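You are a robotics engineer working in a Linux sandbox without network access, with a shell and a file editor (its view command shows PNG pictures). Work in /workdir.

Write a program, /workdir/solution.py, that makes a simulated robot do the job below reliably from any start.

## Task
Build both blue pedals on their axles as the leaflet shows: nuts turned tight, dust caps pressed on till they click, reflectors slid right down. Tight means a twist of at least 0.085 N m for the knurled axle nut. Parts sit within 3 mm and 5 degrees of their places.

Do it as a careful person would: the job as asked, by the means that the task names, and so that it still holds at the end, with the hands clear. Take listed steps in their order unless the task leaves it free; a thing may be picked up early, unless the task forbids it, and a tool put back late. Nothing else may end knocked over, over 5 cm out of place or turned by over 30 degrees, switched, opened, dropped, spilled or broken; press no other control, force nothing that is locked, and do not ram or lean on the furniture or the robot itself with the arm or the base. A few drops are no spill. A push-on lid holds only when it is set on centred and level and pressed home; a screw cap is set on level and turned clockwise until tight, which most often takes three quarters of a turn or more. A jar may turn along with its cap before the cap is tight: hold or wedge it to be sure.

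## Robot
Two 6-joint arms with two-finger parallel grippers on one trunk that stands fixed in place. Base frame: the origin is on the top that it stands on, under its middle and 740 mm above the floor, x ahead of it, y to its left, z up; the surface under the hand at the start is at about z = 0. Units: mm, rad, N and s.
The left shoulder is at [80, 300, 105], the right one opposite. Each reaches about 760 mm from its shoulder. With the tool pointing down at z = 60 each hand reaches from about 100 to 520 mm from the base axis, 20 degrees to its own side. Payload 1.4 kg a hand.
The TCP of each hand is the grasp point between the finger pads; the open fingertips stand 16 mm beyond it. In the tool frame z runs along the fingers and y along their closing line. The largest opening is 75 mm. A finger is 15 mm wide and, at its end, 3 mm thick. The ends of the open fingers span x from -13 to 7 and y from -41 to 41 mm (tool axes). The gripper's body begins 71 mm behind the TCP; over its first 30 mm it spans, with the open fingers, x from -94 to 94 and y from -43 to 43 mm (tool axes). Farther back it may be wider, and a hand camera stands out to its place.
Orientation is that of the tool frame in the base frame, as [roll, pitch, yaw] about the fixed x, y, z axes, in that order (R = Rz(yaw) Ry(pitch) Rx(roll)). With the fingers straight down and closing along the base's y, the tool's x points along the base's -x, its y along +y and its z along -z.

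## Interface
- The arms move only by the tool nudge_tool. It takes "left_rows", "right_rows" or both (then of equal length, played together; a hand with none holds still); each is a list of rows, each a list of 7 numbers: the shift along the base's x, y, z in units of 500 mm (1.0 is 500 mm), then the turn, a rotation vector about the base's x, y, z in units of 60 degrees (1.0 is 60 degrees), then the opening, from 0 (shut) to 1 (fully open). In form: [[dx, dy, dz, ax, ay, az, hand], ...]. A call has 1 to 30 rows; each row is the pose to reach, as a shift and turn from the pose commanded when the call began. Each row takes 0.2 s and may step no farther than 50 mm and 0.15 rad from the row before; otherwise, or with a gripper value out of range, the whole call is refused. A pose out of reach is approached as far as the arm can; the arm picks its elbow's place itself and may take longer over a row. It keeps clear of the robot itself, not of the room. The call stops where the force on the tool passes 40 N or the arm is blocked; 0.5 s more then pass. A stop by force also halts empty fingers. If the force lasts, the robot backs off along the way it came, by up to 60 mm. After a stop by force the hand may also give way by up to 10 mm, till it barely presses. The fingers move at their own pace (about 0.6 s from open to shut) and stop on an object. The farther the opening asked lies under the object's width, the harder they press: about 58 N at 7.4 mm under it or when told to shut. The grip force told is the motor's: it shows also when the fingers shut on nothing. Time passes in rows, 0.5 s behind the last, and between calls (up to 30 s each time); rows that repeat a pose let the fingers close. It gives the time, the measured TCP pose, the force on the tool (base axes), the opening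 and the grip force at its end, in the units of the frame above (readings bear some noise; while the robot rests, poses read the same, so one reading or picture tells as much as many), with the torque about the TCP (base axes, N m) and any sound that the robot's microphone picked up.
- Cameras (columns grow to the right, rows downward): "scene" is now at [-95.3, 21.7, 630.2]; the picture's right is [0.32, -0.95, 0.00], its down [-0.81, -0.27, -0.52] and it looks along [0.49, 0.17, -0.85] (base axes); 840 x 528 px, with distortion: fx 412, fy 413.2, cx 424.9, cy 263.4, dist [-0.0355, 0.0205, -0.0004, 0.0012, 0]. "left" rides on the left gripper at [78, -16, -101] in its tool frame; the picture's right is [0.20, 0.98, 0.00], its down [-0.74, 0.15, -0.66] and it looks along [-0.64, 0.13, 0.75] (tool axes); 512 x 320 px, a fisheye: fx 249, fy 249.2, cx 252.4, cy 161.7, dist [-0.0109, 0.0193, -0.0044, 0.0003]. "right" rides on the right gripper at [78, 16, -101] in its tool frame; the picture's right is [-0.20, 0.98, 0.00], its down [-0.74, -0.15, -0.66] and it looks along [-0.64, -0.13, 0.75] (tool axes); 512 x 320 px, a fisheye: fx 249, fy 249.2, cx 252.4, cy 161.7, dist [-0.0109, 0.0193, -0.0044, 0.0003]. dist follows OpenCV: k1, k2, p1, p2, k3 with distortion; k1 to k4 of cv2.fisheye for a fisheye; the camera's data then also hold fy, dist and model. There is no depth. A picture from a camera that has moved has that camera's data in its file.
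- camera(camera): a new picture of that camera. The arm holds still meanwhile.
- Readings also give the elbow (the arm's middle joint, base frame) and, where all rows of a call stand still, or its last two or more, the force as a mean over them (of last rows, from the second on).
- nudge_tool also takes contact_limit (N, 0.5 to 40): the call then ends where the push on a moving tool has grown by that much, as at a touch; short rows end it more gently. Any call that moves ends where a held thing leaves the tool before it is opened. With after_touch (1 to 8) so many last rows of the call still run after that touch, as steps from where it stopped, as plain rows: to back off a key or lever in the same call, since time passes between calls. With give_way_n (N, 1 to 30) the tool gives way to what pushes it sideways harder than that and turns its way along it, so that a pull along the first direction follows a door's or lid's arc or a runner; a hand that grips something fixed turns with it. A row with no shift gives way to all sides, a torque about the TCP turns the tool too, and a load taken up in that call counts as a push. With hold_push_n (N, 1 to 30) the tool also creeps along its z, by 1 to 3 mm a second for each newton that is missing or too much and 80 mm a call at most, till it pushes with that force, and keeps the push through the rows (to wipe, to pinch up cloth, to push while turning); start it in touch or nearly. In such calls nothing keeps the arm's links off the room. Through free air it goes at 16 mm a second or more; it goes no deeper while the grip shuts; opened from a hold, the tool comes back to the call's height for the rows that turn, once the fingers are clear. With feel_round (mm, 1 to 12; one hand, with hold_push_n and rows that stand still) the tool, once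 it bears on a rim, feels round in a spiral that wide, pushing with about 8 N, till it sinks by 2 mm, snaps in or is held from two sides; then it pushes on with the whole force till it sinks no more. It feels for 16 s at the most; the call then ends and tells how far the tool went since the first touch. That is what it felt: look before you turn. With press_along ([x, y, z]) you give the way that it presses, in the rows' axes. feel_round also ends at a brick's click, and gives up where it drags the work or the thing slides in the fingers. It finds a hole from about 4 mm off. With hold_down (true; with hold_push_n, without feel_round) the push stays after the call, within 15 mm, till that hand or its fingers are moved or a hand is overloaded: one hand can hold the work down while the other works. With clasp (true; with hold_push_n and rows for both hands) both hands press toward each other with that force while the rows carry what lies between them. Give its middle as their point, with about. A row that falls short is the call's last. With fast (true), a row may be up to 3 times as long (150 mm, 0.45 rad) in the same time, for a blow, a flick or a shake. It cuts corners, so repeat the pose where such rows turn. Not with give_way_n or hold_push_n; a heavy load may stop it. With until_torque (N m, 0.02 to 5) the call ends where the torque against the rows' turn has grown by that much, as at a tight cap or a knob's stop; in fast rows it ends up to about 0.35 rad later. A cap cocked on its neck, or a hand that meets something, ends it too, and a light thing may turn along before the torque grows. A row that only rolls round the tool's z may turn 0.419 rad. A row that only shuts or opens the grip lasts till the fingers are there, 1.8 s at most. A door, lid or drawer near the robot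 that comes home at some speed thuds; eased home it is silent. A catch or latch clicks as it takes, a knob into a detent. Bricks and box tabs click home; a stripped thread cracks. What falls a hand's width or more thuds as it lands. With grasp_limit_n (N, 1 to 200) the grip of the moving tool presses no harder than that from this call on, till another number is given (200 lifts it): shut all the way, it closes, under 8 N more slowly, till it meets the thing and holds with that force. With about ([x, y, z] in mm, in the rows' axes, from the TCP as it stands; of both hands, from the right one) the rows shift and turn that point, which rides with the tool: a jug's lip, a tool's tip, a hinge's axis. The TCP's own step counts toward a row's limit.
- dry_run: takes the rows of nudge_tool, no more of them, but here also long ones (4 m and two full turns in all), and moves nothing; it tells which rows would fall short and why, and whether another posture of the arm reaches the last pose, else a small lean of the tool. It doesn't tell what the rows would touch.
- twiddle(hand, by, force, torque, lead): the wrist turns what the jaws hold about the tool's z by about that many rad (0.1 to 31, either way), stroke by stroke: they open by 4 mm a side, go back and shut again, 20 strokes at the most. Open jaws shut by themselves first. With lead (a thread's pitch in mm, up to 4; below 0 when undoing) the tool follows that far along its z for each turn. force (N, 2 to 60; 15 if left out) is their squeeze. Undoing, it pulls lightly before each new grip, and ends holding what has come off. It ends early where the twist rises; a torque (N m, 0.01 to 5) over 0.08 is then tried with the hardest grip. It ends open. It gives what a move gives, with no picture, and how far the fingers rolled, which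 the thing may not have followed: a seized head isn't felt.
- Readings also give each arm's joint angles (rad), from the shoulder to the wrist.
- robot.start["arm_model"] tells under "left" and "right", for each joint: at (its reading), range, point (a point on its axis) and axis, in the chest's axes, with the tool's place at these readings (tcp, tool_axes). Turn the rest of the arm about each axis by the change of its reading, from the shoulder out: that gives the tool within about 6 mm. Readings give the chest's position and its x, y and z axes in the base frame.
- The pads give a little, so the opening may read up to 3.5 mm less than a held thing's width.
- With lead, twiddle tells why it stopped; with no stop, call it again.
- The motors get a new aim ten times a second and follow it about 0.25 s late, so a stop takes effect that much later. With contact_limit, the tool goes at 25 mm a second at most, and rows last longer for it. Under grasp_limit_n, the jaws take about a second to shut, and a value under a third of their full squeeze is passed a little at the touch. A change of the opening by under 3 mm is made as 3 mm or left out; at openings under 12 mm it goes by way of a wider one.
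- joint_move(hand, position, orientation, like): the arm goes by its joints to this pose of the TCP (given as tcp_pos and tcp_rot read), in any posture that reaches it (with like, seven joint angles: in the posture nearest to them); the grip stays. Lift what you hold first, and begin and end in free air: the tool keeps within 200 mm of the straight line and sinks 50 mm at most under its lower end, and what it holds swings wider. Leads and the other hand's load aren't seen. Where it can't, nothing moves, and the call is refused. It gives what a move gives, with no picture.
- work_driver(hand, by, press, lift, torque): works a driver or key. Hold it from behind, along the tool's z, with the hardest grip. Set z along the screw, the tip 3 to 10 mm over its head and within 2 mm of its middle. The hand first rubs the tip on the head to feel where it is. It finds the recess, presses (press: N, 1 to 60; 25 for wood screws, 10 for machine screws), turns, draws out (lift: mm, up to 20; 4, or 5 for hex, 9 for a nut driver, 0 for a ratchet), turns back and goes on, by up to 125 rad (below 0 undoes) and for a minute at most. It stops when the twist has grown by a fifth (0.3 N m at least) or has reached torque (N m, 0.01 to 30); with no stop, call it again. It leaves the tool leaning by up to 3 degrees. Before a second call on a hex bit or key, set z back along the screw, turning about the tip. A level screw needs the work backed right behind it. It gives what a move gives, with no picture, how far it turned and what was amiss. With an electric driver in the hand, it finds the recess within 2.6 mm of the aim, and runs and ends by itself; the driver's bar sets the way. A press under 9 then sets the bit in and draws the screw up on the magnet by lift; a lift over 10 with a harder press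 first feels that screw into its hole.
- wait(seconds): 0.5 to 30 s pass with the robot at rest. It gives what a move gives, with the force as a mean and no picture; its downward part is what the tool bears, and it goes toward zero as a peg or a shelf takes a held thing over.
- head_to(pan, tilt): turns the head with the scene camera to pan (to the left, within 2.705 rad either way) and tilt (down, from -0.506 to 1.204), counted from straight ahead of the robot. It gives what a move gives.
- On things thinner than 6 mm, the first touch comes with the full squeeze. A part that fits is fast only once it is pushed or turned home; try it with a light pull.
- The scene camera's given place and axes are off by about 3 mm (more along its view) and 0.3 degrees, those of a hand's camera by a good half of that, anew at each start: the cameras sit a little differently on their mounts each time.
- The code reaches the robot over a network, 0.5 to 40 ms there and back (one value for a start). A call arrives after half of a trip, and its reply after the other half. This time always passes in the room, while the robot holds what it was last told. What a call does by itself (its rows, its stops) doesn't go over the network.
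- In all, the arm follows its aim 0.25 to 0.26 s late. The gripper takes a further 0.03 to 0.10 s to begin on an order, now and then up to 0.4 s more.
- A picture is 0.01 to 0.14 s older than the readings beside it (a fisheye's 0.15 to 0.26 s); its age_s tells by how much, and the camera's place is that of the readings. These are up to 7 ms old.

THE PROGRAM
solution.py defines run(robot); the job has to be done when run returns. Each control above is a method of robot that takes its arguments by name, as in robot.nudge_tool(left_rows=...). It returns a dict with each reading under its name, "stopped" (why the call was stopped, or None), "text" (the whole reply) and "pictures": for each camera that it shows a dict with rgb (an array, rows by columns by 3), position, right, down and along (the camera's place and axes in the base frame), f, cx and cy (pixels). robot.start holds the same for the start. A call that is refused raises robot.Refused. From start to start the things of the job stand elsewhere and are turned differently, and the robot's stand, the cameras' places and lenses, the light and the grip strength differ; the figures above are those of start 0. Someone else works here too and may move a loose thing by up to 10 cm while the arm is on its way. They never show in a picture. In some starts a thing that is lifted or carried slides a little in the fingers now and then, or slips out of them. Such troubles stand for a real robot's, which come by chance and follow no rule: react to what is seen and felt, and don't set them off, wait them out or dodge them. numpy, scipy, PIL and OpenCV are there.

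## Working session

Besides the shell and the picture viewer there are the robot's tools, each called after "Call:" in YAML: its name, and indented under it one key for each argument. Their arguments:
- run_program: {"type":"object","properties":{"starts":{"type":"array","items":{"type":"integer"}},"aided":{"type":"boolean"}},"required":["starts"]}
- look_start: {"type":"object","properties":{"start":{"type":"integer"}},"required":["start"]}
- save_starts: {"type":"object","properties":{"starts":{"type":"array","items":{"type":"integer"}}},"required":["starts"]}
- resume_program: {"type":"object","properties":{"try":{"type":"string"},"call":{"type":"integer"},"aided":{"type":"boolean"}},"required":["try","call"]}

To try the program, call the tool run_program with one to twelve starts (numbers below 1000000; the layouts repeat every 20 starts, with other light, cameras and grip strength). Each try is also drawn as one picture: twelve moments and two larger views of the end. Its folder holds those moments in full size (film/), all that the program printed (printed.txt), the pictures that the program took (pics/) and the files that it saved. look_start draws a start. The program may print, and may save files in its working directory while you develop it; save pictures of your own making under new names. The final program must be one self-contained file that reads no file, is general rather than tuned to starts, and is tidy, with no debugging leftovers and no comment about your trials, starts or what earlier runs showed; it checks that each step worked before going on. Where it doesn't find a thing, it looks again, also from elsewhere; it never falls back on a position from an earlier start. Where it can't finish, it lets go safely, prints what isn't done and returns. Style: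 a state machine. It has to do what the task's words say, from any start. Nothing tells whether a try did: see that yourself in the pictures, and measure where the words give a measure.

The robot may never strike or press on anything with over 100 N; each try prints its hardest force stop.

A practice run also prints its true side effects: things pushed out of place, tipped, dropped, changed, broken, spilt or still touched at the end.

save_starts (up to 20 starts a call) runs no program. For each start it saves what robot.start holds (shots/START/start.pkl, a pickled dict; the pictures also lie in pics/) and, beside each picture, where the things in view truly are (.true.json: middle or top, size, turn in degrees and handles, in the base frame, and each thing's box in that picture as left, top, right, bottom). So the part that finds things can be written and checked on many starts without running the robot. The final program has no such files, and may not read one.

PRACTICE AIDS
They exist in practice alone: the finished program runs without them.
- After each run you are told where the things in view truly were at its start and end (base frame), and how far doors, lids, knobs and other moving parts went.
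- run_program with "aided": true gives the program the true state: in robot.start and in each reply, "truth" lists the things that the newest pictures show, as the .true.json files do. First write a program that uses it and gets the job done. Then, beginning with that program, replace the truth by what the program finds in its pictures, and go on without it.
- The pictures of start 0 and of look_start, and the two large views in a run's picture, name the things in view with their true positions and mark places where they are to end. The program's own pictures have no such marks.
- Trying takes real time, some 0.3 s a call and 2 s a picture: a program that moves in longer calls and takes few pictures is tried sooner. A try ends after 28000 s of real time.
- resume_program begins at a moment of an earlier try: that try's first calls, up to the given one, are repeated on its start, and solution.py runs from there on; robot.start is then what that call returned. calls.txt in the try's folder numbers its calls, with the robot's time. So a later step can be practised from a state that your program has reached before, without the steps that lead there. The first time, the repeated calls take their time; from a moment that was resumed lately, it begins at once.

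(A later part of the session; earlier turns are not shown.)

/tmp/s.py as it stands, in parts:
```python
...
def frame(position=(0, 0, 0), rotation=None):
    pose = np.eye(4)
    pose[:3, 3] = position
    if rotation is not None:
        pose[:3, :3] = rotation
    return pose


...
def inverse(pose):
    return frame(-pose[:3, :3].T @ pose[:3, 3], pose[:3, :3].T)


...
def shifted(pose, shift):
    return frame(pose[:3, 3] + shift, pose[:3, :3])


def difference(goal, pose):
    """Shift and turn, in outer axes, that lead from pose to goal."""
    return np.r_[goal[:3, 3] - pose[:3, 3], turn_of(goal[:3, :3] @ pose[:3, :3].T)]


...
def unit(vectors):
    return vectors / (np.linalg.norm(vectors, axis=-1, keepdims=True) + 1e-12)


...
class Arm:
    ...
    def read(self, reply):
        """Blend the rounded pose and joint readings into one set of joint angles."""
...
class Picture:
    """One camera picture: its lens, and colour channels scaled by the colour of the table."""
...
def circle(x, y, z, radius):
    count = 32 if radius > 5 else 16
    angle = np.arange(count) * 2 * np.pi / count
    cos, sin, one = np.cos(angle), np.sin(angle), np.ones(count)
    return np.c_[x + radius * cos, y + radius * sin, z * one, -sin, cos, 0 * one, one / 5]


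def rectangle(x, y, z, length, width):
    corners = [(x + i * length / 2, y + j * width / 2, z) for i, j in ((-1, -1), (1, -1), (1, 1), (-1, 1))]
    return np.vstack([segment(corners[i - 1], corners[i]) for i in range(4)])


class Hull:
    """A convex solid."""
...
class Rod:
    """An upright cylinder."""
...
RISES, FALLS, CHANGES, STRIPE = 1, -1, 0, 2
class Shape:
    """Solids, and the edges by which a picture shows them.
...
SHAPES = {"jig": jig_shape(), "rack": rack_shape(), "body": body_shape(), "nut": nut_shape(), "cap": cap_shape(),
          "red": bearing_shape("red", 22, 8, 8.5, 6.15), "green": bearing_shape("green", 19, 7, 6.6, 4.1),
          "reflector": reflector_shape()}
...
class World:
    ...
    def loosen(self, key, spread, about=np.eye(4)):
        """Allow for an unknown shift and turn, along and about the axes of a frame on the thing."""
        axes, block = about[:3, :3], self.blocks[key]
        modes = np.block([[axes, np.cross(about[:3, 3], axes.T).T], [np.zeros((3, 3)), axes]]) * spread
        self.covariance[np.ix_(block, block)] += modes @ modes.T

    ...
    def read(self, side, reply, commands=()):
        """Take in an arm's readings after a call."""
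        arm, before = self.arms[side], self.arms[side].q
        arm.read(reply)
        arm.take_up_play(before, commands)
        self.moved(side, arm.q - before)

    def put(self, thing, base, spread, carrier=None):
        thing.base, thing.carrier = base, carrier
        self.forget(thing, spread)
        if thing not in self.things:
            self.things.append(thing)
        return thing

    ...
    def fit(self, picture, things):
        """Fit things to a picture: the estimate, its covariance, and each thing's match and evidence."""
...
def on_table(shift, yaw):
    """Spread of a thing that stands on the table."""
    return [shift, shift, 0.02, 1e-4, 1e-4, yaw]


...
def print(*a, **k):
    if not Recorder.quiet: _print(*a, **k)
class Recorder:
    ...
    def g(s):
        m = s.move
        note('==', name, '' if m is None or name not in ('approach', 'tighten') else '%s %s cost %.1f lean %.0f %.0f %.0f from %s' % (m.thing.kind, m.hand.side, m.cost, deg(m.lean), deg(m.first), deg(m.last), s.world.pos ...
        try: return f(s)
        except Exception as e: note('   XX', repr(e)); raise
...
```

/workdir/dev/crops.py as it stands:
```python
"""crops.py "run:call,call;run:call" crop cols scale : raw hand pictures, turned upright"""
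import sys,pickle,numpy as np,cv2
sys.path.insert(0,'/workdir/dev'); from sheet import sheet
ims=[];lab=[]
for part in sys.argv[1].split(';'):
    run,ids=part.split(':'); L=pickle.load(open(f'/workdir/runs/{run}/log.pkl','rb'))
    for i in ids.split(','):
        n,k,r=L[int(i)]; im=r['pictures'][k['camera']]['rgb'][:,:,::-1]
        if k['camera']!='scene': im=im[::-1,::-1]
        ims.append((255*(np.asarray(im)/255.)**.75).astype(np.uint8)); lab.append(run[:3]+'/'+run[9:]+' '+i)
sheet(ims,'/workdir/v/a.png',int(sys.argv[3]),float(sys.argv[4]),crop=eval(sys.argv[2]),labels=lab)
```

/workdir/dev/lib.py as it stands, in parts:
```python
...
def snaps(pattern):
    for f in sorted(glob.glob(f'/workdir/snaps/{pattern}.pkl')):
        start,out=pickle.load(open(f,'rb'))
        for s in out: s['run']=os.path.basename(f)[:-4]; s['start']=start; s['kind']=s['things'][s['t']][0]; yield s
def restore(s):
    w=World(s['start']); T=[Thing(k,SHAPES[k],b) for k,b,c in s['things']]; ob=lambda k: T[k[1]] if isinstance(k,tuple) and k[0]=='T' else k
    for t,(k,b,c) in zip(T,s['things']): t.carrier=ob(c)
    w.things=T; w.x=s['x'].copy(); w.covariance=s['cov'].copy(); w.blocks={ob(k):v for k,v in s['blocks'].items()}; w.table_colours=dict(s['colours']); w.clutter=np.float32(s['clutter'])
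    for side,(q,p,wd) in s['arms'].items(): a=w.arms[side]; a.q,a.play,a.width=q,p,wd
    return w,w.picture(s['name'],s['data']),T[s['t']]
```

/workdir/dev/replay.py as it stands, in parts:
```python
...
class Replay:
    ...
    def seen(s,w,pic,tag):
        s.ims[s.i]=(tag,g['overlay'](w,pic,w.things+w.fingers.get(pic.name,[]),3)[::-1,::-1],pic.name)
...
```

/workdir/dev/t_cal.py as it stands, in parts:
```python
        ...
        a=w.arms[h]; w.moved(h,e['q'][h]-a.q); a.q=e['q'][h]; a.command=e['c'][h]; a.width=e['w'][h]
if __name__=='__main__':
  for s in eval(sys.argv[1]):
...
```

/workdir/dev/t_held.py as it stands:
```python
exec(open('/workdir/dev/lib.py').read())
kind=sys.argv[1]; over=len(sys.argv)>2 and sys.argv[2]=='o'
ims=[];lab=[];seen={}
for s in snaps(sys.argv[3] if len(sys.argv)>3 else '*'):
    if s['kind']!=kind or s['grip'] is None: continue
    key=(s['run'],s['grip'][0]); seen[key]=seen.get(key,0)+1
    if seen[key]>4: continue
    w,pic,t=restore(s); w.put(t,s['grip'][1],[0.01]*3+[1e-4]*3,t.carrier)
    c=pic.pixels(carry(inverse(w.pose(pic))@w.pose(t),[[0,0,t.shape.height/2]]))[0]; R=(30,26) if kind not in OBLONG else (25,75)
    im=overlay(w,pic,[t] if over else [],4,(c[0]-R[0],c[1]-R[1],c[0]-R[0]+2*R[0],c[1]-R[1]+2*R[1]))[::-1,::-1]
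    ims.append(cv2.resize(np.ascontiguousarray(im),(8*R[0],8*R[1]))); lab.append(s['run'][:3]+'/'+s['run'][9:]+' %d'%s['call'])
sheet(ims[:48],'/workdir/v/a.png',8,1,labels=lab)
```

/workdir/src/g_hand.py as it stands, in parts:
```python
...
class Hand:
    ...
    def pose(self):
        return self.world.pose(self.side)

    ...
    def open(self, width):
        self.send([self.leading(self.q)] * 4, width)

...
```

View /workdir/v/a.png

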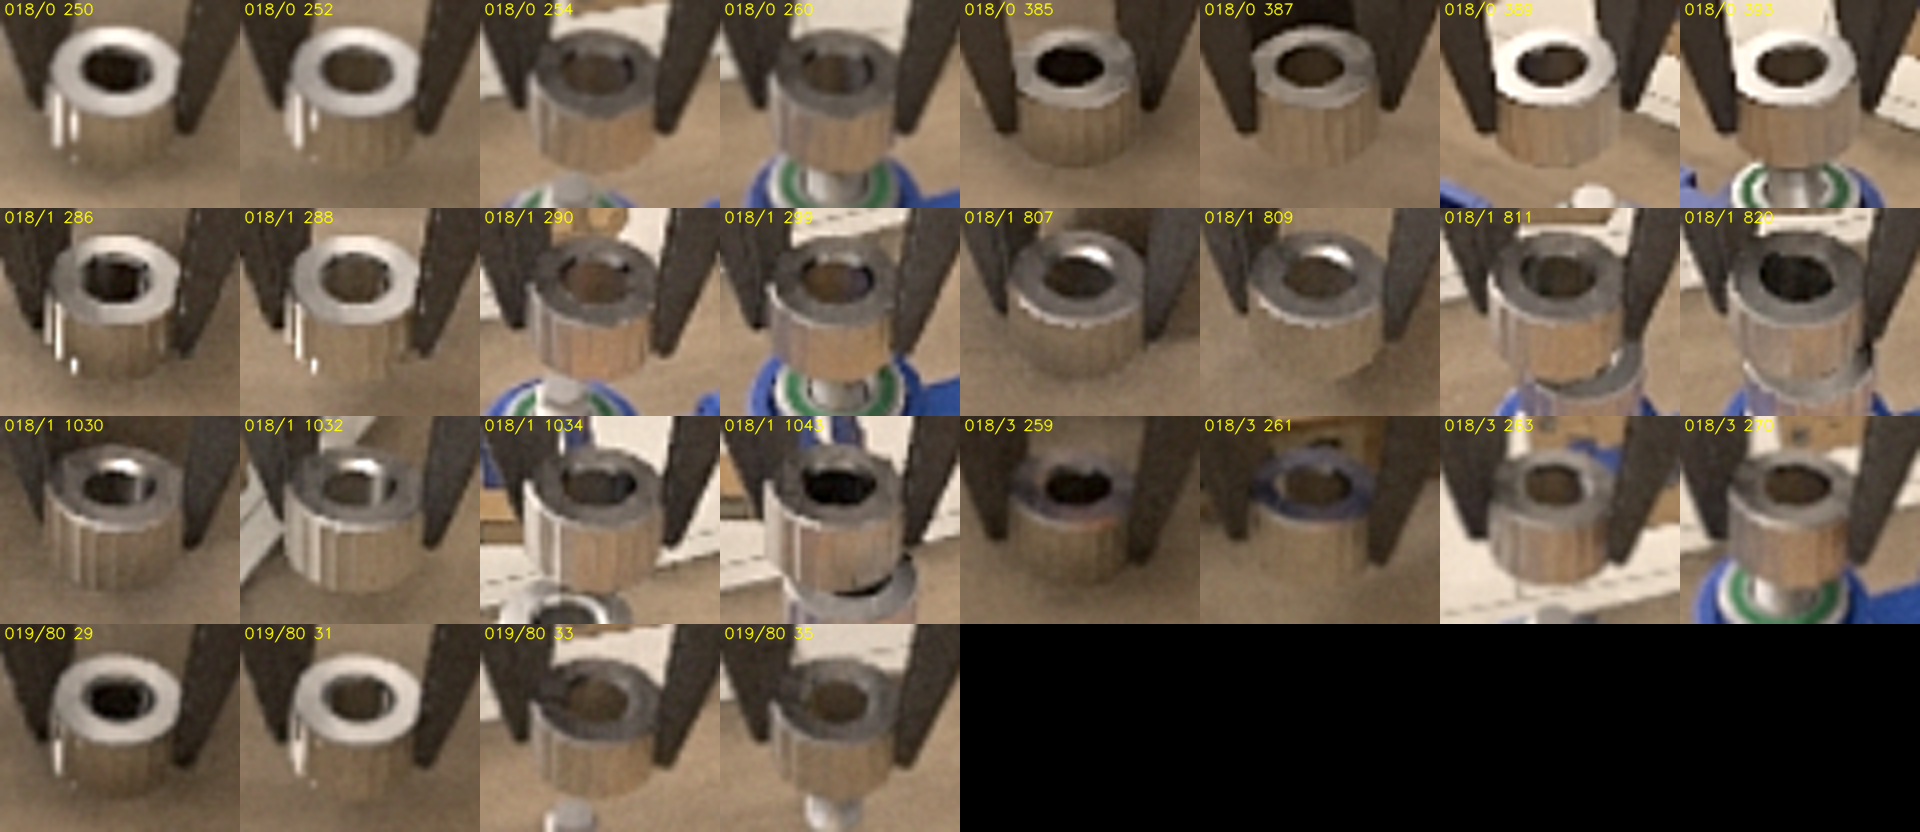

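```bash
cd /workdir && cat > dev/t_dims.py <<'EOF'
exec(open('/workdir/dev/lib.py').read())
def load(kind,held=True,n=4):
    out=[];seen={}
    for s in snaps('*'):
        if s['kind']!=kind or (s['grip'] is None)==held or s['name']=='scene': continue
        key=(s['run'],s['grip'][0] if held else s['state']); seen[key]=seen.get(key,0)+1
        if seen[key]>n: continue
        w,pic,t=restore(s); s.pop('start'); out.append((s,w,pic,t))
    return out
def pads(own): return inverse(own)@frame((2,0,12))
def test(D,shape,spread=(1.5,.15,1.5,.002,.004,.002),shift=(0,0,0),show=False):
    R=[]
    for s,w,pic,t in D:
        t.shape=shape; g=s['grip'][1]; w.put(t,g@frame(shift),[0,0,0,0,0,0.02],t.carrier); w.loosen(t,spread,pads(g))
        x,c,m,e=w.fit(pic,[t]); own=inverse(w.pose(t.carrier,x))@w.pose(t,x); d=difference(own,g)
        up=g[:3,2]; fw=unit(np.cross((0,1,0),up)); R.append([m[0],e[0],d[:3]@fw,d[1],d[:3]@up,deg(d[4])])
        if show: print(s['run'],s['call'],s['state'],np.array(R[-1]))
    return np.array(R)
if __name__=='__main__' and sys.argv[1:]==['nut']:
    D=load('nut')
    for h in (10.2,10.8,11.4,12):
        for r in (8.45,8.8):
            rod=[Rod(0,0,2*r,0,h)]
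            sh=Shape(rod,[(rod,'light',CHANGES)],[(circle(0,0,h,r),'light',CHANGES),(circle(0,0,h-.3,3.9),'light',FALLS)])
            R=test(D,sh); print(h,r,R.mean(0),R.std(0))
EOF
export OMP_NUM_THREADS=1 OPENBLAS_NUM_THREADS=1; timeout 500 python3 dev/t_dims.py nut
```

```text
10.2 8.45 [ 0.59 15.47 -0.69 -0.    0.84 -0.01] [0.08 1.42 0.58 0.05 0.54 0.02]
10.2 8.8 [ 0.6  14.59 -0.39  0.03  0.41 -0.  ] [0.08 1.37 0.59 0.04 0.52 0.02]
10.8 8.45 [ 0.62 15.44 -0.48 -0.01  0.15  0.  ] [0.08 1.36 0.53 0.04 0.48 0.02]
10.8 8.8 [ 0.58 14.52 -0.03  0.02 -0.36  0.01] [0.07 1.33 0.68 0.05 0.61 0.02]
11.4 8.45 [ 0.61 15.35 -0.21 -0.   -0.6   0.01] [0.07 1.28 0.57 0.04 0.53 0.02]
11.4 8.8 [ 0.54 14.52  0.04  0.01 -0.95  0.02] [0.06 1.42 0.81 0.04 0.76 0.03]
12 8.45 [ 0.58 15.48 -0.29 -0.01 -1.12  0.01] [0.07 1.36 0.64 0.04 0.6  0.02]
12 8.8 [ 0.52 14.73 -0.27 -0.   -1.3   0.01] [0.07 1.36 0.73 0.03 0.76 0.03]
```

```bash
cd /workdir && cat > dev/t2.py <<'EOF'
exec(open('/workdir/dev/t_dims.py').read())
D=load('nut'); h,r=11,8.55; rod=[Rod(0,0,2*r,0,h)]
top=circle(0,0,h,r); bore=circle(0,0,h-.3,3.9)
V={'light':Shape(rod,[(rod,'light',CHANGES)],[(top,'light',CHANGES),(bore,'light',FALLS)]),
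 'light+steel':Shape(rod,[(rod,'light',CHANGES)],[(top,'light',CHANGES),(top,'steel',CHANGES),(bore,'light',FALLS)]),
 'wood':Shape(rod,[(rod,'wood',CHANGES)],[(top,'wood',CHANGES),(bore,'light',FALLS)]),
 'marks':Shape(rod,[],[(top,'light',CHANGES),(bore,'light',FALLS)]),
 'marks2':Shape(rod,[],[(top,'light',CHANGES),(top,'steel',RISES),(bore,'light',FALLS)]),
 'marks3':Shape(rod,[],[(top,'light',CHANGES),(top,'wood',CHANGES),(bore,'light',FALLS),(bore,'steel',FALLS)]),
 }
for k,sh in V.items():
    R=test(D,sh,show=k=='light'); print(k,R.mean(0),R.std(0),'min',R[:,0].min())
    for z in (2,4,-3):
        R2=test(D,sh,(2,.15,4,.002,.004,.002),(0,0,z)); e=np.abs(R2-R)[:,[2,4]].max(1); print('    shift',z,'bad',(e>1).sum(),'med',np.median(e).round(2))
    R2=test(D,sh,(.01,.01,.01,.0001,.0001,.0001),(0,0,2)); print('    wrong by 2: match',R2[:,0].mean().round(2),R2[:,0].max().round(2),'gain min',(R[:,0]-R2[:,0]).min().round(2))
EOF
export OMP_NUM_THREADS=1 OPENBLAS_NUM_THREADS=1; timeout 500 python3 dev/t2.py
```

```text
018_start0 250 grasp [ 0.62 15.23 -0.54  0.04 -0.02  0.01]
018_start0 252 grasp [ 0.6  15.23 -0.56  0.05 -0.1   0.02]
018_start0 254 bring [ 0.62 15.23 -0.15  0.04 -0.7  -0.  ]
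018_start0 260 align [ 0.62 15.23  0.46 -0.02 -1.19  0.  ]
018_start0 385 grasp [ 0.64 14.63 -0.35 -0.09  0.02  0.  ]
018_start0 387 grasp [ 0.61 14.63 -0.48 -0.06  0.21  0.  ]
018_start0 389 bring [ 0.64 14.43  0.19 -0.06 -0.26  0.04]
018_start0 393 align [ 0.61 14.43  0.19 -0.06 -0.24  0.04]
018_start1 286 grasp [ 0.61 13.79 -0.36 -0.01 -0.31 -0.01]
018_start1 288 grasp [ 0.62 13.54 -0.08 -0.01 -0.51 -0.  ]
018_start1 290 bring [ 0.64 14.19 -0.4   0.03 -0.36  0.01]
018_start1 299 align [ 0.58 13.99 -0.57  0.01 -0.17  0.01]
018_start1 807 grasp [ 0.65 16.97  0.39 -0.01  0.06  0.01]
018_start1 809 grasp [ 0.61 17.37 -0.02  0.05  0.37  0.01]
018_start1 811 bring [ 0.65 16.08  1.37 -0.03 -0.83  0.03]
018_start1 820 align [ 0.62 17.62 -0.14 -0.02  0.65 -0.04]
018_start1 1030 grasp [ 0.63 16.97 -0.23 -0.03 -0.3   0.  ]
018_start1 1032 grasp [ 0.57 16.37 -0.23  0.03 -0.25  0.02]
018_start1 1034 bring [ 0.63 16.37  0.17 -0.03 -0.71  0.01]
018_start1 1043 align [ 0.6  16.37 -0.02 -0.01 -0.27 -0.01]
018_start3 259 grasp [ 0.38 13.34 -1.14  0.04  0.26  0.01]
018_start3 261 grasp [ 0.4  13.09 -0.78  0.03  0.04  0.02]
018_start3 263 bring [ 0.69 13.09 -0.49  0.09 -0.36  0.03]
018_start3 270 align [ 0.6  13.09 -0.79  0.05  0.05  0.01]
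019_start80 29 grasp [ 0.69 14.63 -0.64  0.06 -0.28  0.03]
019_start80 31 grasp [ 0.62 14.63 -0.78  0.08 -0.18  0.03]
019_start80 33 bring [ 0.69 13.99  0.32  0.04 -1.31  0.03]
019_start80 35 align [ 0.7  14.39  0.16  0.02 -1.11  0.03]
light [ 0.61 14.96 -0.2   0.01 -0.28  0.01] [0.07 1.32 0.5  0.04 0.45 0.02] min 0.3842471613845555
    shift 2 bad 4 med 0.14
    shift 4 bad 4 med 0.14
    shift -3 bad 2 med 0.18
    wrong by 2: match 0.2 0.38 gain min 0.19
light+steel [ 0.61 20.05 -0.32  0.01 -0.24  0.01] [0.08 1.9  0.85 0.05 0.76 0.04] min 0.33457924002129324
    shift 2 bad 0 med 0.19
    shift 4 bad 0 med 0.17
    shift -3 bad 0 med 0.18
    wrong by 2: match 0.18 0.38 gain min 0.22
wood [ 0.55 14.94 -0.18  0.01 -0.31  0.01] [0.08 1.19 0.46 0.04 0.46 0.02] min 0.3236895733930643
    shift 2 bad 2 med 0.18
    shift 4 bad 3 med 0.2
    shift -3 bad 1 med 0.14
    wrong by 2: match 0.17 0.34 gain min 0.22
marks [ 0.61  8.09 -0.16  0.   -0.32  0.01] [0.06 0.34 0.42 0.03 0.43 0.02] min 0.40743797077981964
    shift 2 bad 1 med 0.24
    shift 4 bad 2 med 0.27
    shift -3 bad 3 med 0.33
    wrong by 2: match 0.17 0.34 gain min 0.26
marks2 [ 0.57 13.37 -0.86  0.02  0.09 -0.01] [0.13 1.07 0.85 0.05 0.65 0.03] min 0.3503041709011874
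    shift 2 bad 9 med 0.49
    shift 4 bad 9 med 0.5
    shift -3 bad 8 med 0.42
    wrong by 2: match 0.14 0.29 gain min 0.19
marks3 [ 0.59 16.16 -0.02  0.   -0.43  0.02] [0.07 0.7  0.53 0.04 0.47 0.03] min 0.38092462190415044
    shift 2 bad 0 med 0.24
    shift 4 bad 0 med 0.24
    shift -3 bad 2 med 0.27
    wrong by 2: match 0.15 0.33 gain min 0.23
```

```bash
cd /workdir && export OMP_NUM_THREADS=1 OPENBLAS_NUM_THREADS=1; python3 dev/t_held.py red n "018*" && cp v/a.png v/b.png && python3 dev/t_held.py green n "018*" && python3 -c "
import cv2,numpy as np
a=cv2.imread('v/b.png');b=cv2.imread('v/a.png');cv2.imwrite('v/a.png',np.vstack([a[:624],b[:624]]))"
```

```text
(no output)
```

View /workdir/v/a.png

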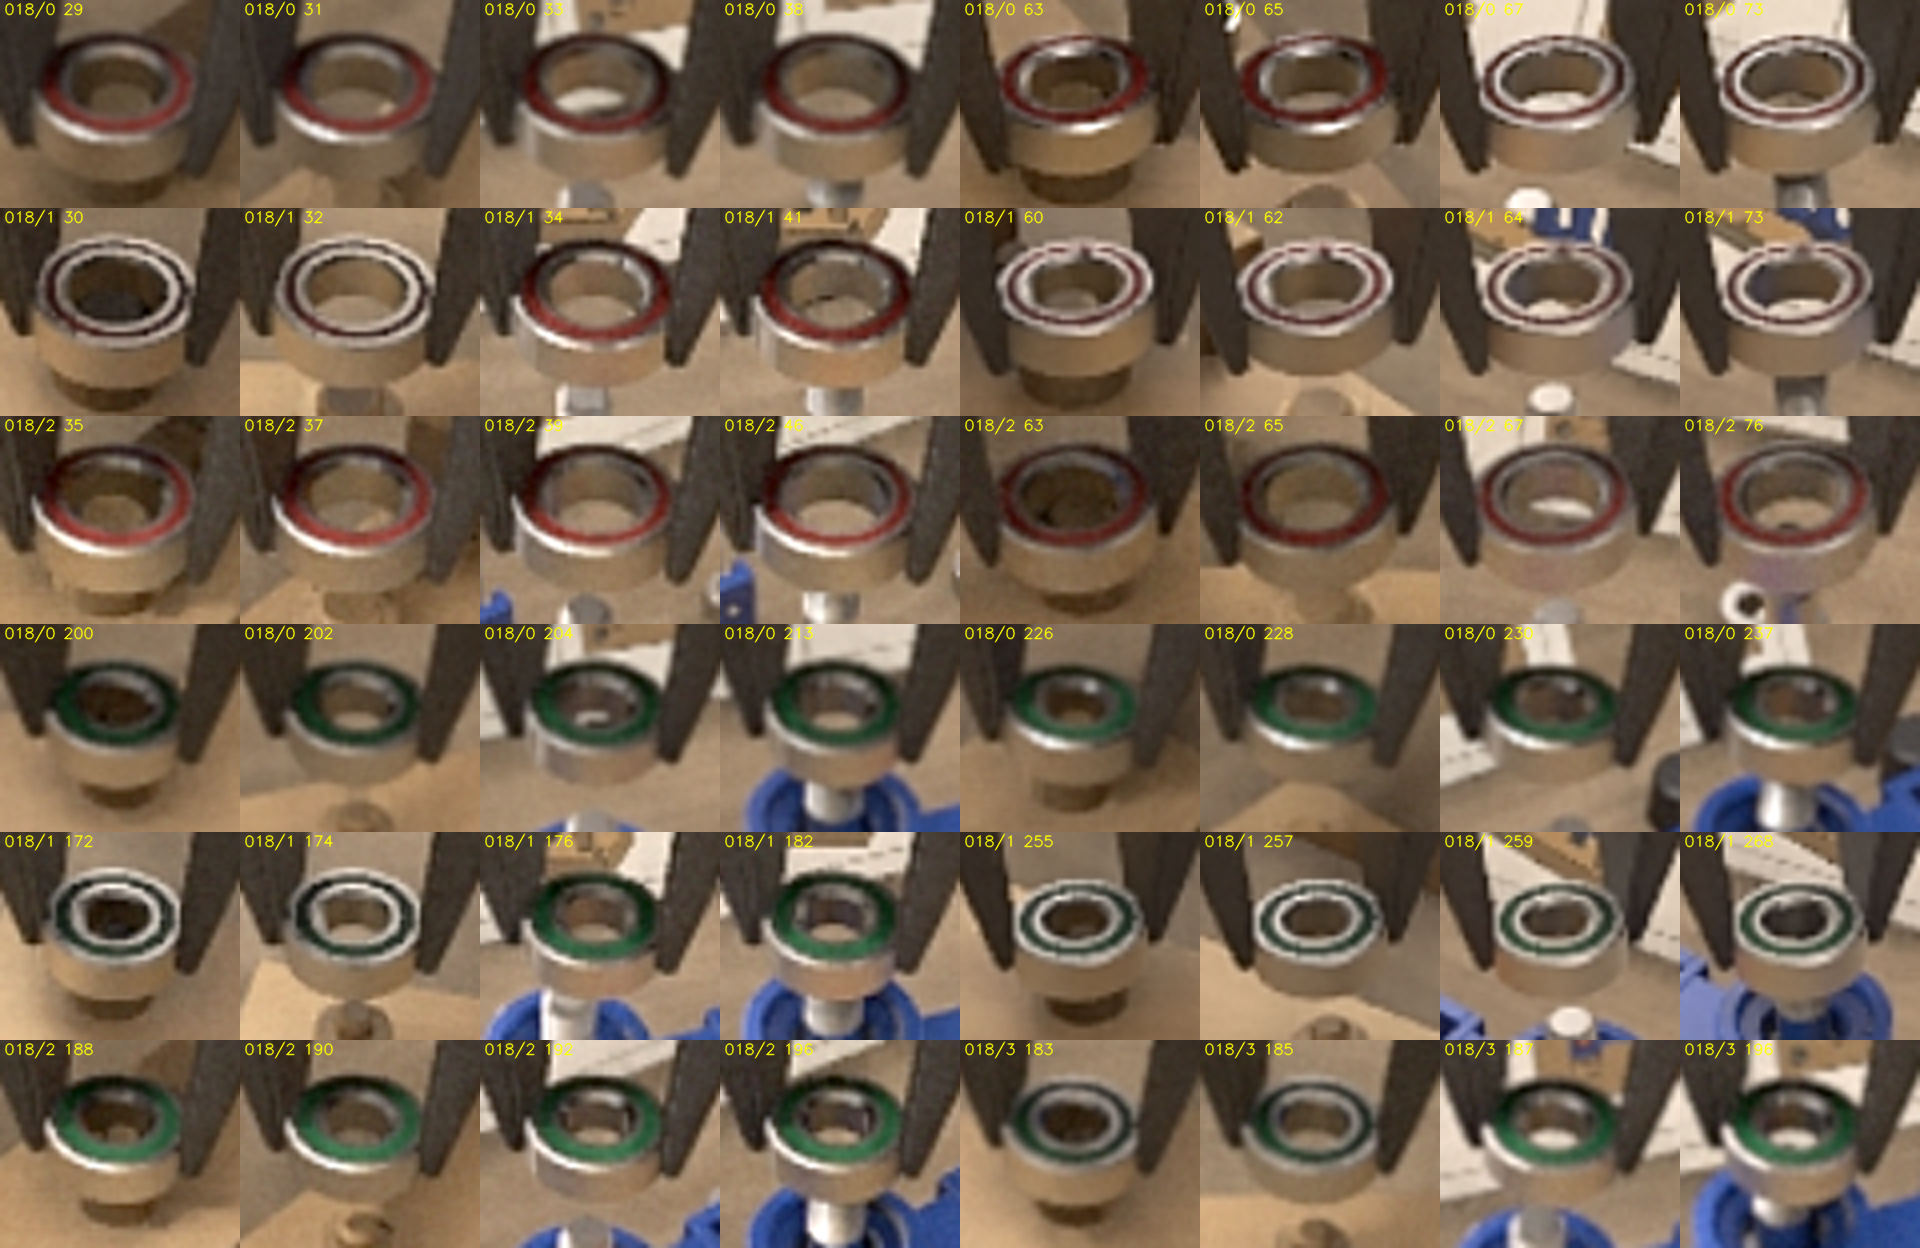

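```bash
cd /workdir && cat > dev/t2.py <<'EOF'
exec(open('/workdir/dev/t_dims.py').read())
Picture.CHANNELS['dark']=(-0.2,-0.25,-0.12)
def report(k,D,sh,show=False):
    R=test(D,sh,show=show); out='%-14s'%k+str(R.mean(0))+str(R.std(0))+' min %.2f'%R[:,0].min()
    bad=0
    for z in (2,4,-3):
        R2=test(D,sh,(2,.15,4,.002,.004,.002),(0,0,z)); e=np.abs(R2-R)[:,[2,4]].max(1); bad+=(e>1).sum()
    R2=test(D,sh,(.01,.01,.01,.0001,.0001,.0001),(0,0,2)); print(out,'bad',bad,'/',3*len(D),' wrong by 2: match',R2[:,0].mean().round(2),R2[:,0].max().round(2),'gain min',(R[:,0]-R2[:,0]).min().round(2),flush=True)
kind=sys.argv[1]
if kind in('red','green'):
    D=load(kind); d,h,seal,bore={'red':(22,8,8.5,6.15),'green':(19,7,6.6,4.1)}[kind]; rod=[Rod(0,0,d,0,h)]
    S=circle(0,0,h,seal); B=circle(0,0,h-.8,bore); S2=circle(0,0,h-.4,seal)
    V={'old':SHAPES[kind],'seal':Shape(rod,[],[(S,kind,STRIPE)]),'seal2':Shape(rod,[],[(S2,kind,STRIPE)]),'seal+dark':Shape(rod,[],[(S,kind,STRIPE),(S,'dark',STRIPE)]),
       'seal+bore~':Shape(rod,[],[(S,kind,STRIPE),(B,'light',CHANGES)]),'seal+borewood':Shape(rod,[],[(S,kind,STRIPE),(B,'steel',FALLS)]),
       'seal+dark+bw':Shape(rod,[],[(S,kind,STRIPE),(S,'dark',STRIPE),(B,'steel',FALLS)]),
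       'seal+out':Shape(rod,[(rod,'light',CHANGES)],[(S,kind,STRIPE)])}
    for k,sh in V.items(): report(k,D,sh)
EOF
export OMP_NUM_THREADS=1 OPENBLAS_NUM_THREADS=1; (timeout 550 python3 dev/t2.py red > /tmp/a.txt 2>&1 & timeout 550 python3 dev/t2.py green > /tmp/b.txt 2>&1; wait); cat /tmp/a.txt /tmp/b.txt
```

```text
old           [ 0.51 12.71 -0.29  0.    0.63 -0.01][0.14 0.15 0.61 0.03 0.54 0.01] min 0.19 bad 35 / 180  wrong by 2: match 0.17 0.32 gain min 0.06
seal          [ 0.67  6.31 -0.48 -0.    0.46 -0.02][0.16 0.14 0.35 0.02 0.3  0.01] min 0.21 bad 0 / 180  wrong by 2: match 0.11 0.38 gain min 0.16
seal2         [ 0.67  6.31 -0.37  0.    0.75 -0.02][0.16 0.14 0.36 0.02 0.3  0.01] min 0.21 bad 2 / 180  wrong by 2: match 0.16 0.55 gain min 0.09
seal+dark     [ 0.71 12.61 -0.88  0.    0.87 -0.06][0.09 0.3  0.28 0.05 0.33 0.01] min 0.47 bad 0 / 180  wrong by 2: match 0.16 0.39 gain min 0.28
seal+bore~    [ 0.62 12.71 -0.5   0.    0.54 -0.02][0.1  0.15 0.35 0.03 0.38 0.01] min 0.37 bad 11 / 180  wrong by 2: match 0.26 0.34 gain min 0.06
seal+borewood [ 0.54 12.7  -0.38  0.    0.49 -0.02][0.1  0.15 0.39 0.02 0.39 0.01] min 0.35 bad 4 / 180  wrong by 2: match 0.17 0.34 gain min 0.09
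seal+dark+bw  [ 0.61 19.   -0.75  0.01  0.8  -0.05][0.08 0.31 0.35 0.05 0.35 0.02] min 0.49 bad 0 / 180  wrong by 2: match 0.18 0.34 gain min 0.21
seal+out      [ 0.6  12.01  0.09  0.01 -0.01  0.  ][0.09 0.53 0.37 0.02 0.38 0.02] min 0.37 bad 1 / 180  wrong by 2: match 0.18 0.41 gain min 0.14
old           [ 0.56  9.6  -0.62  0.    0.63 -0.02][0.09 0.   0.33 0.02 0.34 0.01] min 0.34 bad 5 / 84  wrong by 2: match 0.16 0.22 gain min 0.18
seal          [ 0.62  6.4  -0.63  0.    0.5  -0.02][0.11 0.   0.31 0.02 0.43 0.01] min 0.34 bad 8 / 84  wrong by 2: match 0.13 0.24 gain min 0.31
seal2         [ 0.61  6.4  -0.47  0.01  0.74 -0.02][0.11 0.   0.31 0.02 0.44 0.01] min 0.33 bad 25 / 84  wrong by 2: match 0.19 0.34 gain min 0.28
seal+dark     [ 0.57 12.8  -1.07 -0.01  1.03 -0.05][0.05 0.   0.5  0.03 0.26 0.01] min 0.49 bad 17 / 84  wrong by 2: match 0.2 0.27 gain min 0.23
seal+bore~    [ 0.59  9.6  -0.62  0.    0.6  -0.02][0.1  0.   0.31 0.02 0.33 0.01] min 0.37 bad 5 / 84  wrong by 2: match 0.21 0.32 gain min 0.2
seal+borewood [ 0.59  9.6  -0.64  0.    0.65 -0.02][0.1  0.   0.33 0.02 0.33 0.01] min 0.40 bad 2 / 84  wrong by 2: match 0.15 0.26 gain min 0.25
seal+dark+bw  [ 0.57 16.   -1.04 -0.01  1.06 -0.05][0.05 0.   0.44 0.02 0.26 0.01] min 0.47 bad 9 / 84  wrong by 2: match 0.2 0.29 gain min 0.21
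seal+out      [ 0.55 12.5  -0.07  0.01  0.05  0.  ][0.06 0.39 0.47 0.03 0.38 0.01] min 0.36 bad 0 / 84  wrong by 2: match 0.2 0.34 gain min 0.22
```

```bash
cd /workdir && python3 - <<'EOF'
s=open('dev/t2.py').read()
i=s.index("kind=sys.argv[1]")
open('dev/t_rep.py','w').write(s[:i]+'''
def free(k,D,sh):
    R=[]
    for s,w,pic,t in D:
        t.shape=sh; p=w.pose(t); row=[]; x0,c0,b0=w.x.copy(),w.covariance.copy(),t.base
        for off in ((0,0,0),(40,25,0)):
            w.put(t,inverse(w.pose(t.carrier))@shifted(p,off),on_table(3,.1),t.carrier); x,c,m,e=w.fit(pic,[t]); row+=[m[0],e[0]]
            if not off[0]: d=(w.pose(t,x)-p)[:3,3]; away=unit((p[:3,3]-w.pose(pic)[:3,3])*(1,1,0)); row+=[d@away]
        w.x,w.covariance,t.base=x0,c0,b0; R.append(row)
    R=np.array(R); st=np.array([s['state'] for s,*_ in D])
    for u in sorted(set(st)): r=R[st==u]; print('      ',k,u,len(r),'match %.2f min %.2f ev %.1f away %.2f+-%.2f absent %.2f max %.2f'%(r[:,0].mean(),r[:,0].min(),r[:,1].mean(),r[:,2].mean(),r[:,2].std(),r[:,3].mean(),r[:,3].max()),flush=True)
''')
EOF
cat > dev/t2.py <<'EOF'
exec(open('/workdir/dev/t_rep.py').read())
kind=sys.argv[1]; D=load(kind); F=load(kind,False)
if kind in('red','green'):
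    d,h,seal,bore={'red':(22,8,8.57,6.15),'green':(19,7,6.65,4.1)}[kind]; rod=[Rod(0,0,d,0,h)]
    S=circle(0,0,h,seal); B=circle(0,0,h-.8,bore); T=circle(0,0,h-.3,d/2-.3)
    V={'old':SHAPES[kind],'seal+dark':Shape(rod,[],[(S,kind,STRIPE),(S,'dark',STRIPE)]),
       'seal+dark+out':Shape(rod,[(rod,'light',CHANGES)],[(S,kind,STRIPE),(S,'dark',STRIPE)]),
       'seal2+dark':Shape(rod,[],[(S,kind,STRIPE),(S,kind,STRIPE),(S,'dark',STRIPE)]),
       'seal+dark+bw':Shape(rod,[],[(S,kind,STRIPE),(S,'dark',STRIPE),(B,'steel',FALLS)])}
if kind=='nut':
    h,r=11,8.55; rod=[Rod(0,0,2*r,0,h)]; top=circle(0,0,h,r); bore=circle(0,0,h-.3,3.9)
    V={'old':SHAPES[kind],'light':Shape(rod,[(rod,'light',CHANGES)],[(top,'light',CHANGES),(bore,'light',FALLS)]),
     'marks':Shape(rod,[],[(top,'light',CHANGES),(bore,'light',FALLS)]),
     'marks4':Shape(rod,[],[(top,'light',CHANGES),(top,'steel',CHANGES),(bore,'light',FALLS),(bore,'steel',FALLS)]),
     'marks3':Shape(rod,[],[(top,'light',CHANGES),(top,'wood',CHANGES),(bore,'light',FALLS),(bore,'steel',FALLS)])}
for k,sh in V.items(): report(k,D,sh); free(k,F,sh)
EOF
export OMP_NUM_THREADS=1 OPENBLAS_NUM_THREADS=1; (timeout 550 python3 dev/t2.py red > /tmp/a.txt 2>&1 & (timeout 270 python3 dev/t2.py green; timeout 270 python3 dev/t2.py nut) > /tmp/b.txt 2>&1; wait); cat /tmp/a.txt /tmp/b.txt
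```

```text
old           [ 0.51 12.71 -0.29  0.    0.63 -0.01][0.14 0.15 0.61 0.03 0.54 0.01] min 0.19 bad 35 / 180  wrong by 2: match 0.17 0.32 gain min 0.06
       old approach 30 match 0.76 min 0.58 ev 12.8 away 0.04+-0.18 absent 0.10 max 0.28
       old check 15 match 0.91 min 0.83 ev 7.1 away -0.04+-0.15 absent 0.07 max 0.25
seal+dark     [ 0.74 12.57 -0.66  0.    0.7  -0.05][0.09 0.32 0.28 0.04 0.33 0.01] min 0.48 bad 0 / 180  wrong by 2: match 0.15 0.41 gain min 0.29
       seal+dark approach 30 match 0.85 min 0.70 ev 12.8 away -0.02+-0.13 absent 0.04 max 0.19
       seal+dark check 15 match 0.86 min 0.54 ev 8.2 away -0.11+-0.14 absent 0.09 max 0.46
seal+dark+out [ 0.65 18.45 -0.24  0.    0.37 -0.04][0.08 0.61 0.3  0.02 0.35 0.01] min 0.49 bad 0 / 180  wrong by 2: match 0.19 0.45 gain min 0.16
       seal+dark+out approach 30 match 0.74 min 0.58 ev 22.1 away 0.04+-0.13 absent 0.07 max 0.28
       seal+dark+out check 15 match 0.66 min 0.46 ev 16.1 away -0.02+-0.14 absent 0.10 max 0.35
seal2+dark    [ 0.73 18.85 -0.75 -0.    0.78 -0.05][0.11 0.48 0.31 0.05 0.36 0.02] min 0.39 bad 0 / 180  wrong by 2: match 0.14 0.41 gain min 0.29
       seal2+dark approach 30 match 0.87 min 0.69 ev 19.2 away -0.01+-0.13 absent 0.04 max 0.13
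       seal2+dark check 15 match 0.90 min 0.64 ev 12.2 away -0.09+-0.14 absent 0.06 max 0.31
seal+dark+bw  [ 0.62 18.95 -0.56  0.01  0.64 -0.04][0.08 0.32 0.33 0.04 0.35 0.01] min 0.51 bad 0 / 180  wrong by 2: match 0.18 0.34 gain min 0.21
       seal+dark+bw approach 30 match 0.77 min 0.60 ev 19.2 away 0.02+-0.14 absent 0.03 max 0.16
       seal+dark+bw check 15 match 0.77 min 0.51 ev 11.1 away 0.04+-0.16 absent 0.05 max 0.24
old           [ 0.56  9.6  -0.62  0.    0.63 -0.02][0.09 0.   0.33 0.02 0.34 0.01] min 0.34 bad 5 / 84  wrong by 2: match 0.16 0.22 gain min 0.18
       old approach 17 match 0.71 min 0.57 ev 9.6 away 0.06+-0.17 absent 0.07 max 0.27
       old check 7 match 0.62 min 0.53 ev 6.5 away -0.01+-0.53 absent 0.17 max 0.21
seal+dark     [ 0.61 12.8  -1.   -0.01  1.   -0.05][0.05 0.   0.49 0.03 0.26 0.01] min 0.52 bad 7 / 84  wrong by 2: match 0.2 0.27 gain min 0.26
       seal+dark approach 17 match 0.69 min 0.58 ev 12.8 away -0.03+-0.17 absent 0.05 max 0.13
       seal+dark check 7 match 0.70 min 0.52 ev 9.5 away 0.02+-0.52 absent 0.18 max 0.30
seal+dark+out [ 0.55 19.11 -0.6  -0.    0.67 -0.03][0.05 0.34 0.52 0.03 0.34 0.01] min 0.48 bad 0 / 84  wrong by 2: match 0.22 0.34 gain min 0.15
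       seal+dark+out approach 17 match 0.62 min 0.50 ev 22.0 away 0.07+-0.16 absent 0.05 max 0.12
       seal+dark+out check 7 match 0.67 min 0.54 ev 15.0 away 0.01+-0.51 absent 0.19 max 0.27
seal2+dark    [ 0.64 19.2  -1.3  -0.04  1.23 -0.07][0.06 0.   0.49 0.05 0.3  0.02] min 0.53 bad 2 / 84  wrong by 2: match 0.17 0.26 gain min 0.36
       seal2+dark approach 17 match 0.72 min 0.63 ev 19.2 away -0.02+-0.17 absent 0.04 max 0.09
       seal2+dark check 7 match 0.74 min 0.60 ev 14.2 away 0.03+-0.52 absent 0.12 max 0.20
seal+dark+bw  [ 0.59 16.   -0.98 -0.02  1.01 -0.05][0.05 0.   0.45 0.03 0.26 0.01] min 0.50 bad 1 / 84  wrong by 2: match 0.2 0.29 gain min 0.26
       seal+dark+bw approach 17 match 0.71 min 0.62 ev 16.0 away 0.01+-0.15 absent 0.04 max 0.13
       seal+dark+bw check 7 match 0.62 min 0.45 ev 11.3 away -0.01+-0.53 absent 0.16 max 0.24
10.2 8.45 [ 0.59 15.47 -0.69 -0.    0.84 -0.01] [0.08 1.42 0.58 0.05 0.54 0.02]
10.2 8.8 [ 0.6  14.59 -0.39  0.03  0.41 -0.  ] [0.08 1.37 0.59 0.04 0.52 0.02]
10.8 8.45 [ 0.62 15.44 -0.48 -0.01  0.15  0.  ] [0.08 1.36 0.53 0.04 0.48 0.02]
10.8 8.8 [ 0.58 14.52 -0.03  0.02 -0.36  0.01] [0.07 1.33 0.68 0.05 0.61 0.02]
11.4 8.45 [ 0.61 15.35 -0.21 -0.   -0.6   0.01] [0.07 1.28 0.57 0.04 0.53 0.02]
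11.4 8.8 [ 0.54 14.52  0.04  0.01 -0.95  0.02] [0.06 1.42 0.81 0.04 0.76 0.03]
12 8.45 [ 0.58 15.48 -0.29 -0.01 -1.12  0.01] [0.07 1.36 0.64 0.04 0.6  0.02]
12 8.8 [ 0.52 14.73 -0.27 -0.   -1.3   0.01] [0.07 1.36 0.73 0.03 0.76 0.03]
old           [ 0.48  8.34 -0.83  0.03  0.5  -0.01][0.1  0.48 0.44 0.04 0.45 0.01] min 0.31 bad 45 / 84  wrong by 2: match 0.16 0.25 gain min 0.19
       old approach 14 match 0.59 min 0.04 ev 9.6 away 0.21+-0.52 absent 0.12 max 0.33
       old check 4 match 0.54 min 0.39 ev 9.6 away -0.06+-0.54 absent 0.22 max 0.31
       old tighten 4 match 0.74 min 0.70 ev 9.6 away 0.01+-0.02 absent 0.10 max 0.13
light         [ 0.61 14.96 -0.2   0.01 -0.28  0.01][0.07 1.32 0.5  0.04 0.45 0.02] min 0.38 bad 10 / 84  wrong by 2: match 0.2 0.38 gain min 0.19
       light approach 14 match 0.56 min 0.04 ev 19.3 away -0.36+-0.43 absent 0.26 max 0.58
       light check 4 match 0.61 min 0.43 ev 19.4 away -0.52+-0.30 absent 0.31 max 0.51
       light tighten 4 match 0.74 min 0.73 ev 19.3 away -0.79+-0.08 absent 0.12 max 0.13
marks         [ 0.61  8.09 -0.16  0.   -0.32  0.01][0.06 0.34 0.42 0.03 0.43 0.02] min 0.41 bad 6 / 84  wrong by 2: match 0.17 0.34 gain min 0.26
       marks approach 14 match 0.62 min 0.05 ev 9.6 away -0.40+-0.46 absent 0.20 max 0.58
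       marks check 4 match 0.60 min 0.43 ev 9.6 away -0.64+-0.43 absent 0.25 max 0.40
       marks tighten 4 match 0.76 min 0.75 ev 9.6 away -0.79+-0.09 absent 0.14 max 0.17
marks4        [ 0.58 16.37 -0.53  0.   -0.15 -0.01][0.07 0.93 0.81 0.05 0.7  0.03] min 0.34 bad 12 / 84  wrong by 2: match 0.14 0.28 gain min 0.24
       marks4 approach 14 match 0.63 min 0.03 ev 19.2 away -0.38+-0.44 absent 0.13 max 0.63
       marks4 check 4 match 0.62 min 0.45 ev 19.2 away -0.66+-0.42 absent 0.24 max 0.39
       marks4 tighten 4 match 0.77 min 0.76 ev 19.2 away -0.81+-0.10 absent 0.20 max 0.22
marks3        [ 0.59 16.16 -0.02  0.   -0.43  0.02][0.07 0.7  0.53 0.04 0.47 0.03] min 0.38 bad 2 / 84  wrong by 2: match 0.15 0.33 gain min 0.23
       marks3 approach 14 match 0.59 min 0.03 ev 19.2 away -0.32+-0.40 absent 0.04 max 0.32
       marks3 check 4 match 0.56 min 0.33 ev 19.2 away 0.88+-2.13 absent 0.29 max 0.49
       marks3 tighten 4 match 0.74 min 0.73 ev 19.2 away -0.78+-0.09 absent 0.16 max 0.22
```

```bash
cd /workdir && cat > dev/t2.py <<'EOF'
exec(open('/workdir/dev/t_rep.py').read())
D=[d for d in load('reflector',True,3) if d[0]['run'].startswith('019')]; F=load('reflector',False)
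def make(t,c,cy,H=64,L=15.8,W=7,mk='wood'):
    solids=[Hull([(i*(W/2-k*c),j*(L/2-k*cy),z) for z,k in((0,1),(t,0),(H-t,0),(H,1)) for i in(-1,1) for j in(-1,1)])]
    return Shape(solids,[(solids,'orange',RISES)],[(rectangle(0,0,H,W-2*c,L-2*cy),mk,CHANGES)])
V={'old':SHAPES['reflector']}
for t,c in ((2,1),(3,1),(3,1.5),(4,1.5),(2,2),(1.5,1.5),(1,1)): V['%g %g'%(t,c)]=make(t,c,c)
for k,sh in V.items():
    R=test(D,sh,(1.5,.15,1.5,.002,.04,.01)); print(k,R.mean(0),R.std(0)); R=test(D,sh,(.05,.15,.05,.002,.001,.01)); print('   fixed',R.mean(0)[:2],R[:,0].min()); free(k,F,sh)
EOF
export OMP_NUM_THREADS=1 OPENBLAS_NUM_THREADS=1; timeout 550 python3 dev/t2.py; python3 dev/crops.py "019_start60:96,102;019_start61:89,97;019_start62:97,104;018_start0:568,570,624,626" "(225,165,295,265)" 5 5.4
```

```text
old [ 0.54  6.52  1.09  0.02  0.68 -1.55] [0.07 2.09 0.91 0.09 0.51 1.06]
   fixed [0.42 6.4 ] 0.3326076479786521
       old approach 10 match 0.57 min 0.42 ev 12.3 away -0.59+-0.51 absent 0.03 max 0.11
       old check 1 match 0.47 min 0.47 ev 8.9 away -0.77+-0.00 absent 0.03 max 0.03
2 1 [0.62 8.96 0.38 0.02 0.65 0.19] [0.06 2.61 0.79 0.07 0.33 0.66]
   fixed [0.41 9.1 ] 0.30073644670514854
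       2 1 approach 10 match 0.66 min 0.43 ev 13.2 away 0.00+-0.10 absent 0.03 max 0.12
       2 1 check 1 match 0.48 min 0.48 ev 9.7 away -2.96+-0.00 absent 0.06 max 0.06
3 1 [ 0.59 10.08  0.32  0.04  0.65  0.26] [0.08 2.46 0.86 0.09 0.37 0.64]
   fixed [ 0.41 10.22] 0.333028178020796
       3 1 approach 10 match 0.67 min 0.43 ev 13.7 away 0.13+-0.11 absent 0.03 max 0.15
       3 1 check 1 match 0.49 min 0.49 ev 9.9 away -2.94+-0.00 absent 0.05 max 0.05
3 1.5 [ 0.64  8.86  0.13  0.02  0.99 -0.24] [0.08 2.55 0.34 0.04 0.3  0.32]
   fixed [0.44 8.79] 0.3353574104966136
       3 1.5 approach 10 match 0.61 min 0.42 ev 12.9 away 0.38+-0.30 absent 0.03 max 0.11
       3 1.5 check 1 match 0.36 min 0.36 ev 9.2 away 0.54+-0.00 absent 0.03 max 0.03
4 1.5 [ 0.62  9.34  0.01  0.03  1.   -0.15] [0.07 2.54 0.42 0.05 0.31 0.42]
   fixed [0.44 9.31] 0.33408810406272393
       4 1.5 approach 10 match 0.58 min 0.41 ev 13.4 away 0.51+-0.36 absent 0.03 max 0.15
       4 1.5 check 1 match 0.35 min 0.35 ev 9.8 away 0.61+-0.00 absent 0.03 max 0.03
2 2 [ 0.54  8.71  0.28  0.03  1.08 -0.73] [0.07 2.39 0.41 0.06 0.38 0.55]
   fixed [0.4  8.49] 0.30210935648390963
       2 2 approach 10 match 0.57 min 0.38 ev 13.2 away 0.69+-0.53 absent 0.02 max 0.09
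       2 2 check 1 match 0.29 min 0.29 ev 9.8 away 0.88+-0.00 absent 0.00 max 0.00
1.5 1.5 [ 0.6   8.5   0.35  0.02  1.03 -0.46] [0.07 2.3  0.36 0.05 0.27 0.3 ]
   fixed [0.39 8.57] 0.31125448791760535
       1.5 1.5 approach 10 match 0.63 min 0.42 ev 13.5 away 0.24+-0.28 absent 0.02 max 0.10
       1.5 1.5 check 1 match 0.38 min 0.38 ev 10.2 away 0.34+-0.00 absent 0.04 max 0.04
1 1 [0.6  8.51 0.47 0.02 0.58 0.2 ] [0.05 2.41 0.83 0.07 0.31 0.65]
   fixed [0.4  8.72] 0.2971582565202928
       1 1 approach 10 match 0.66 min 0.42 ev 13.8 away -0.04+-0.12 absent 0.03 max 0.12
       1 1 check 1 match 0.48 min 0.48 ev 10.6 away -0.18+-0.00 absent 0.02 max 0.02
```

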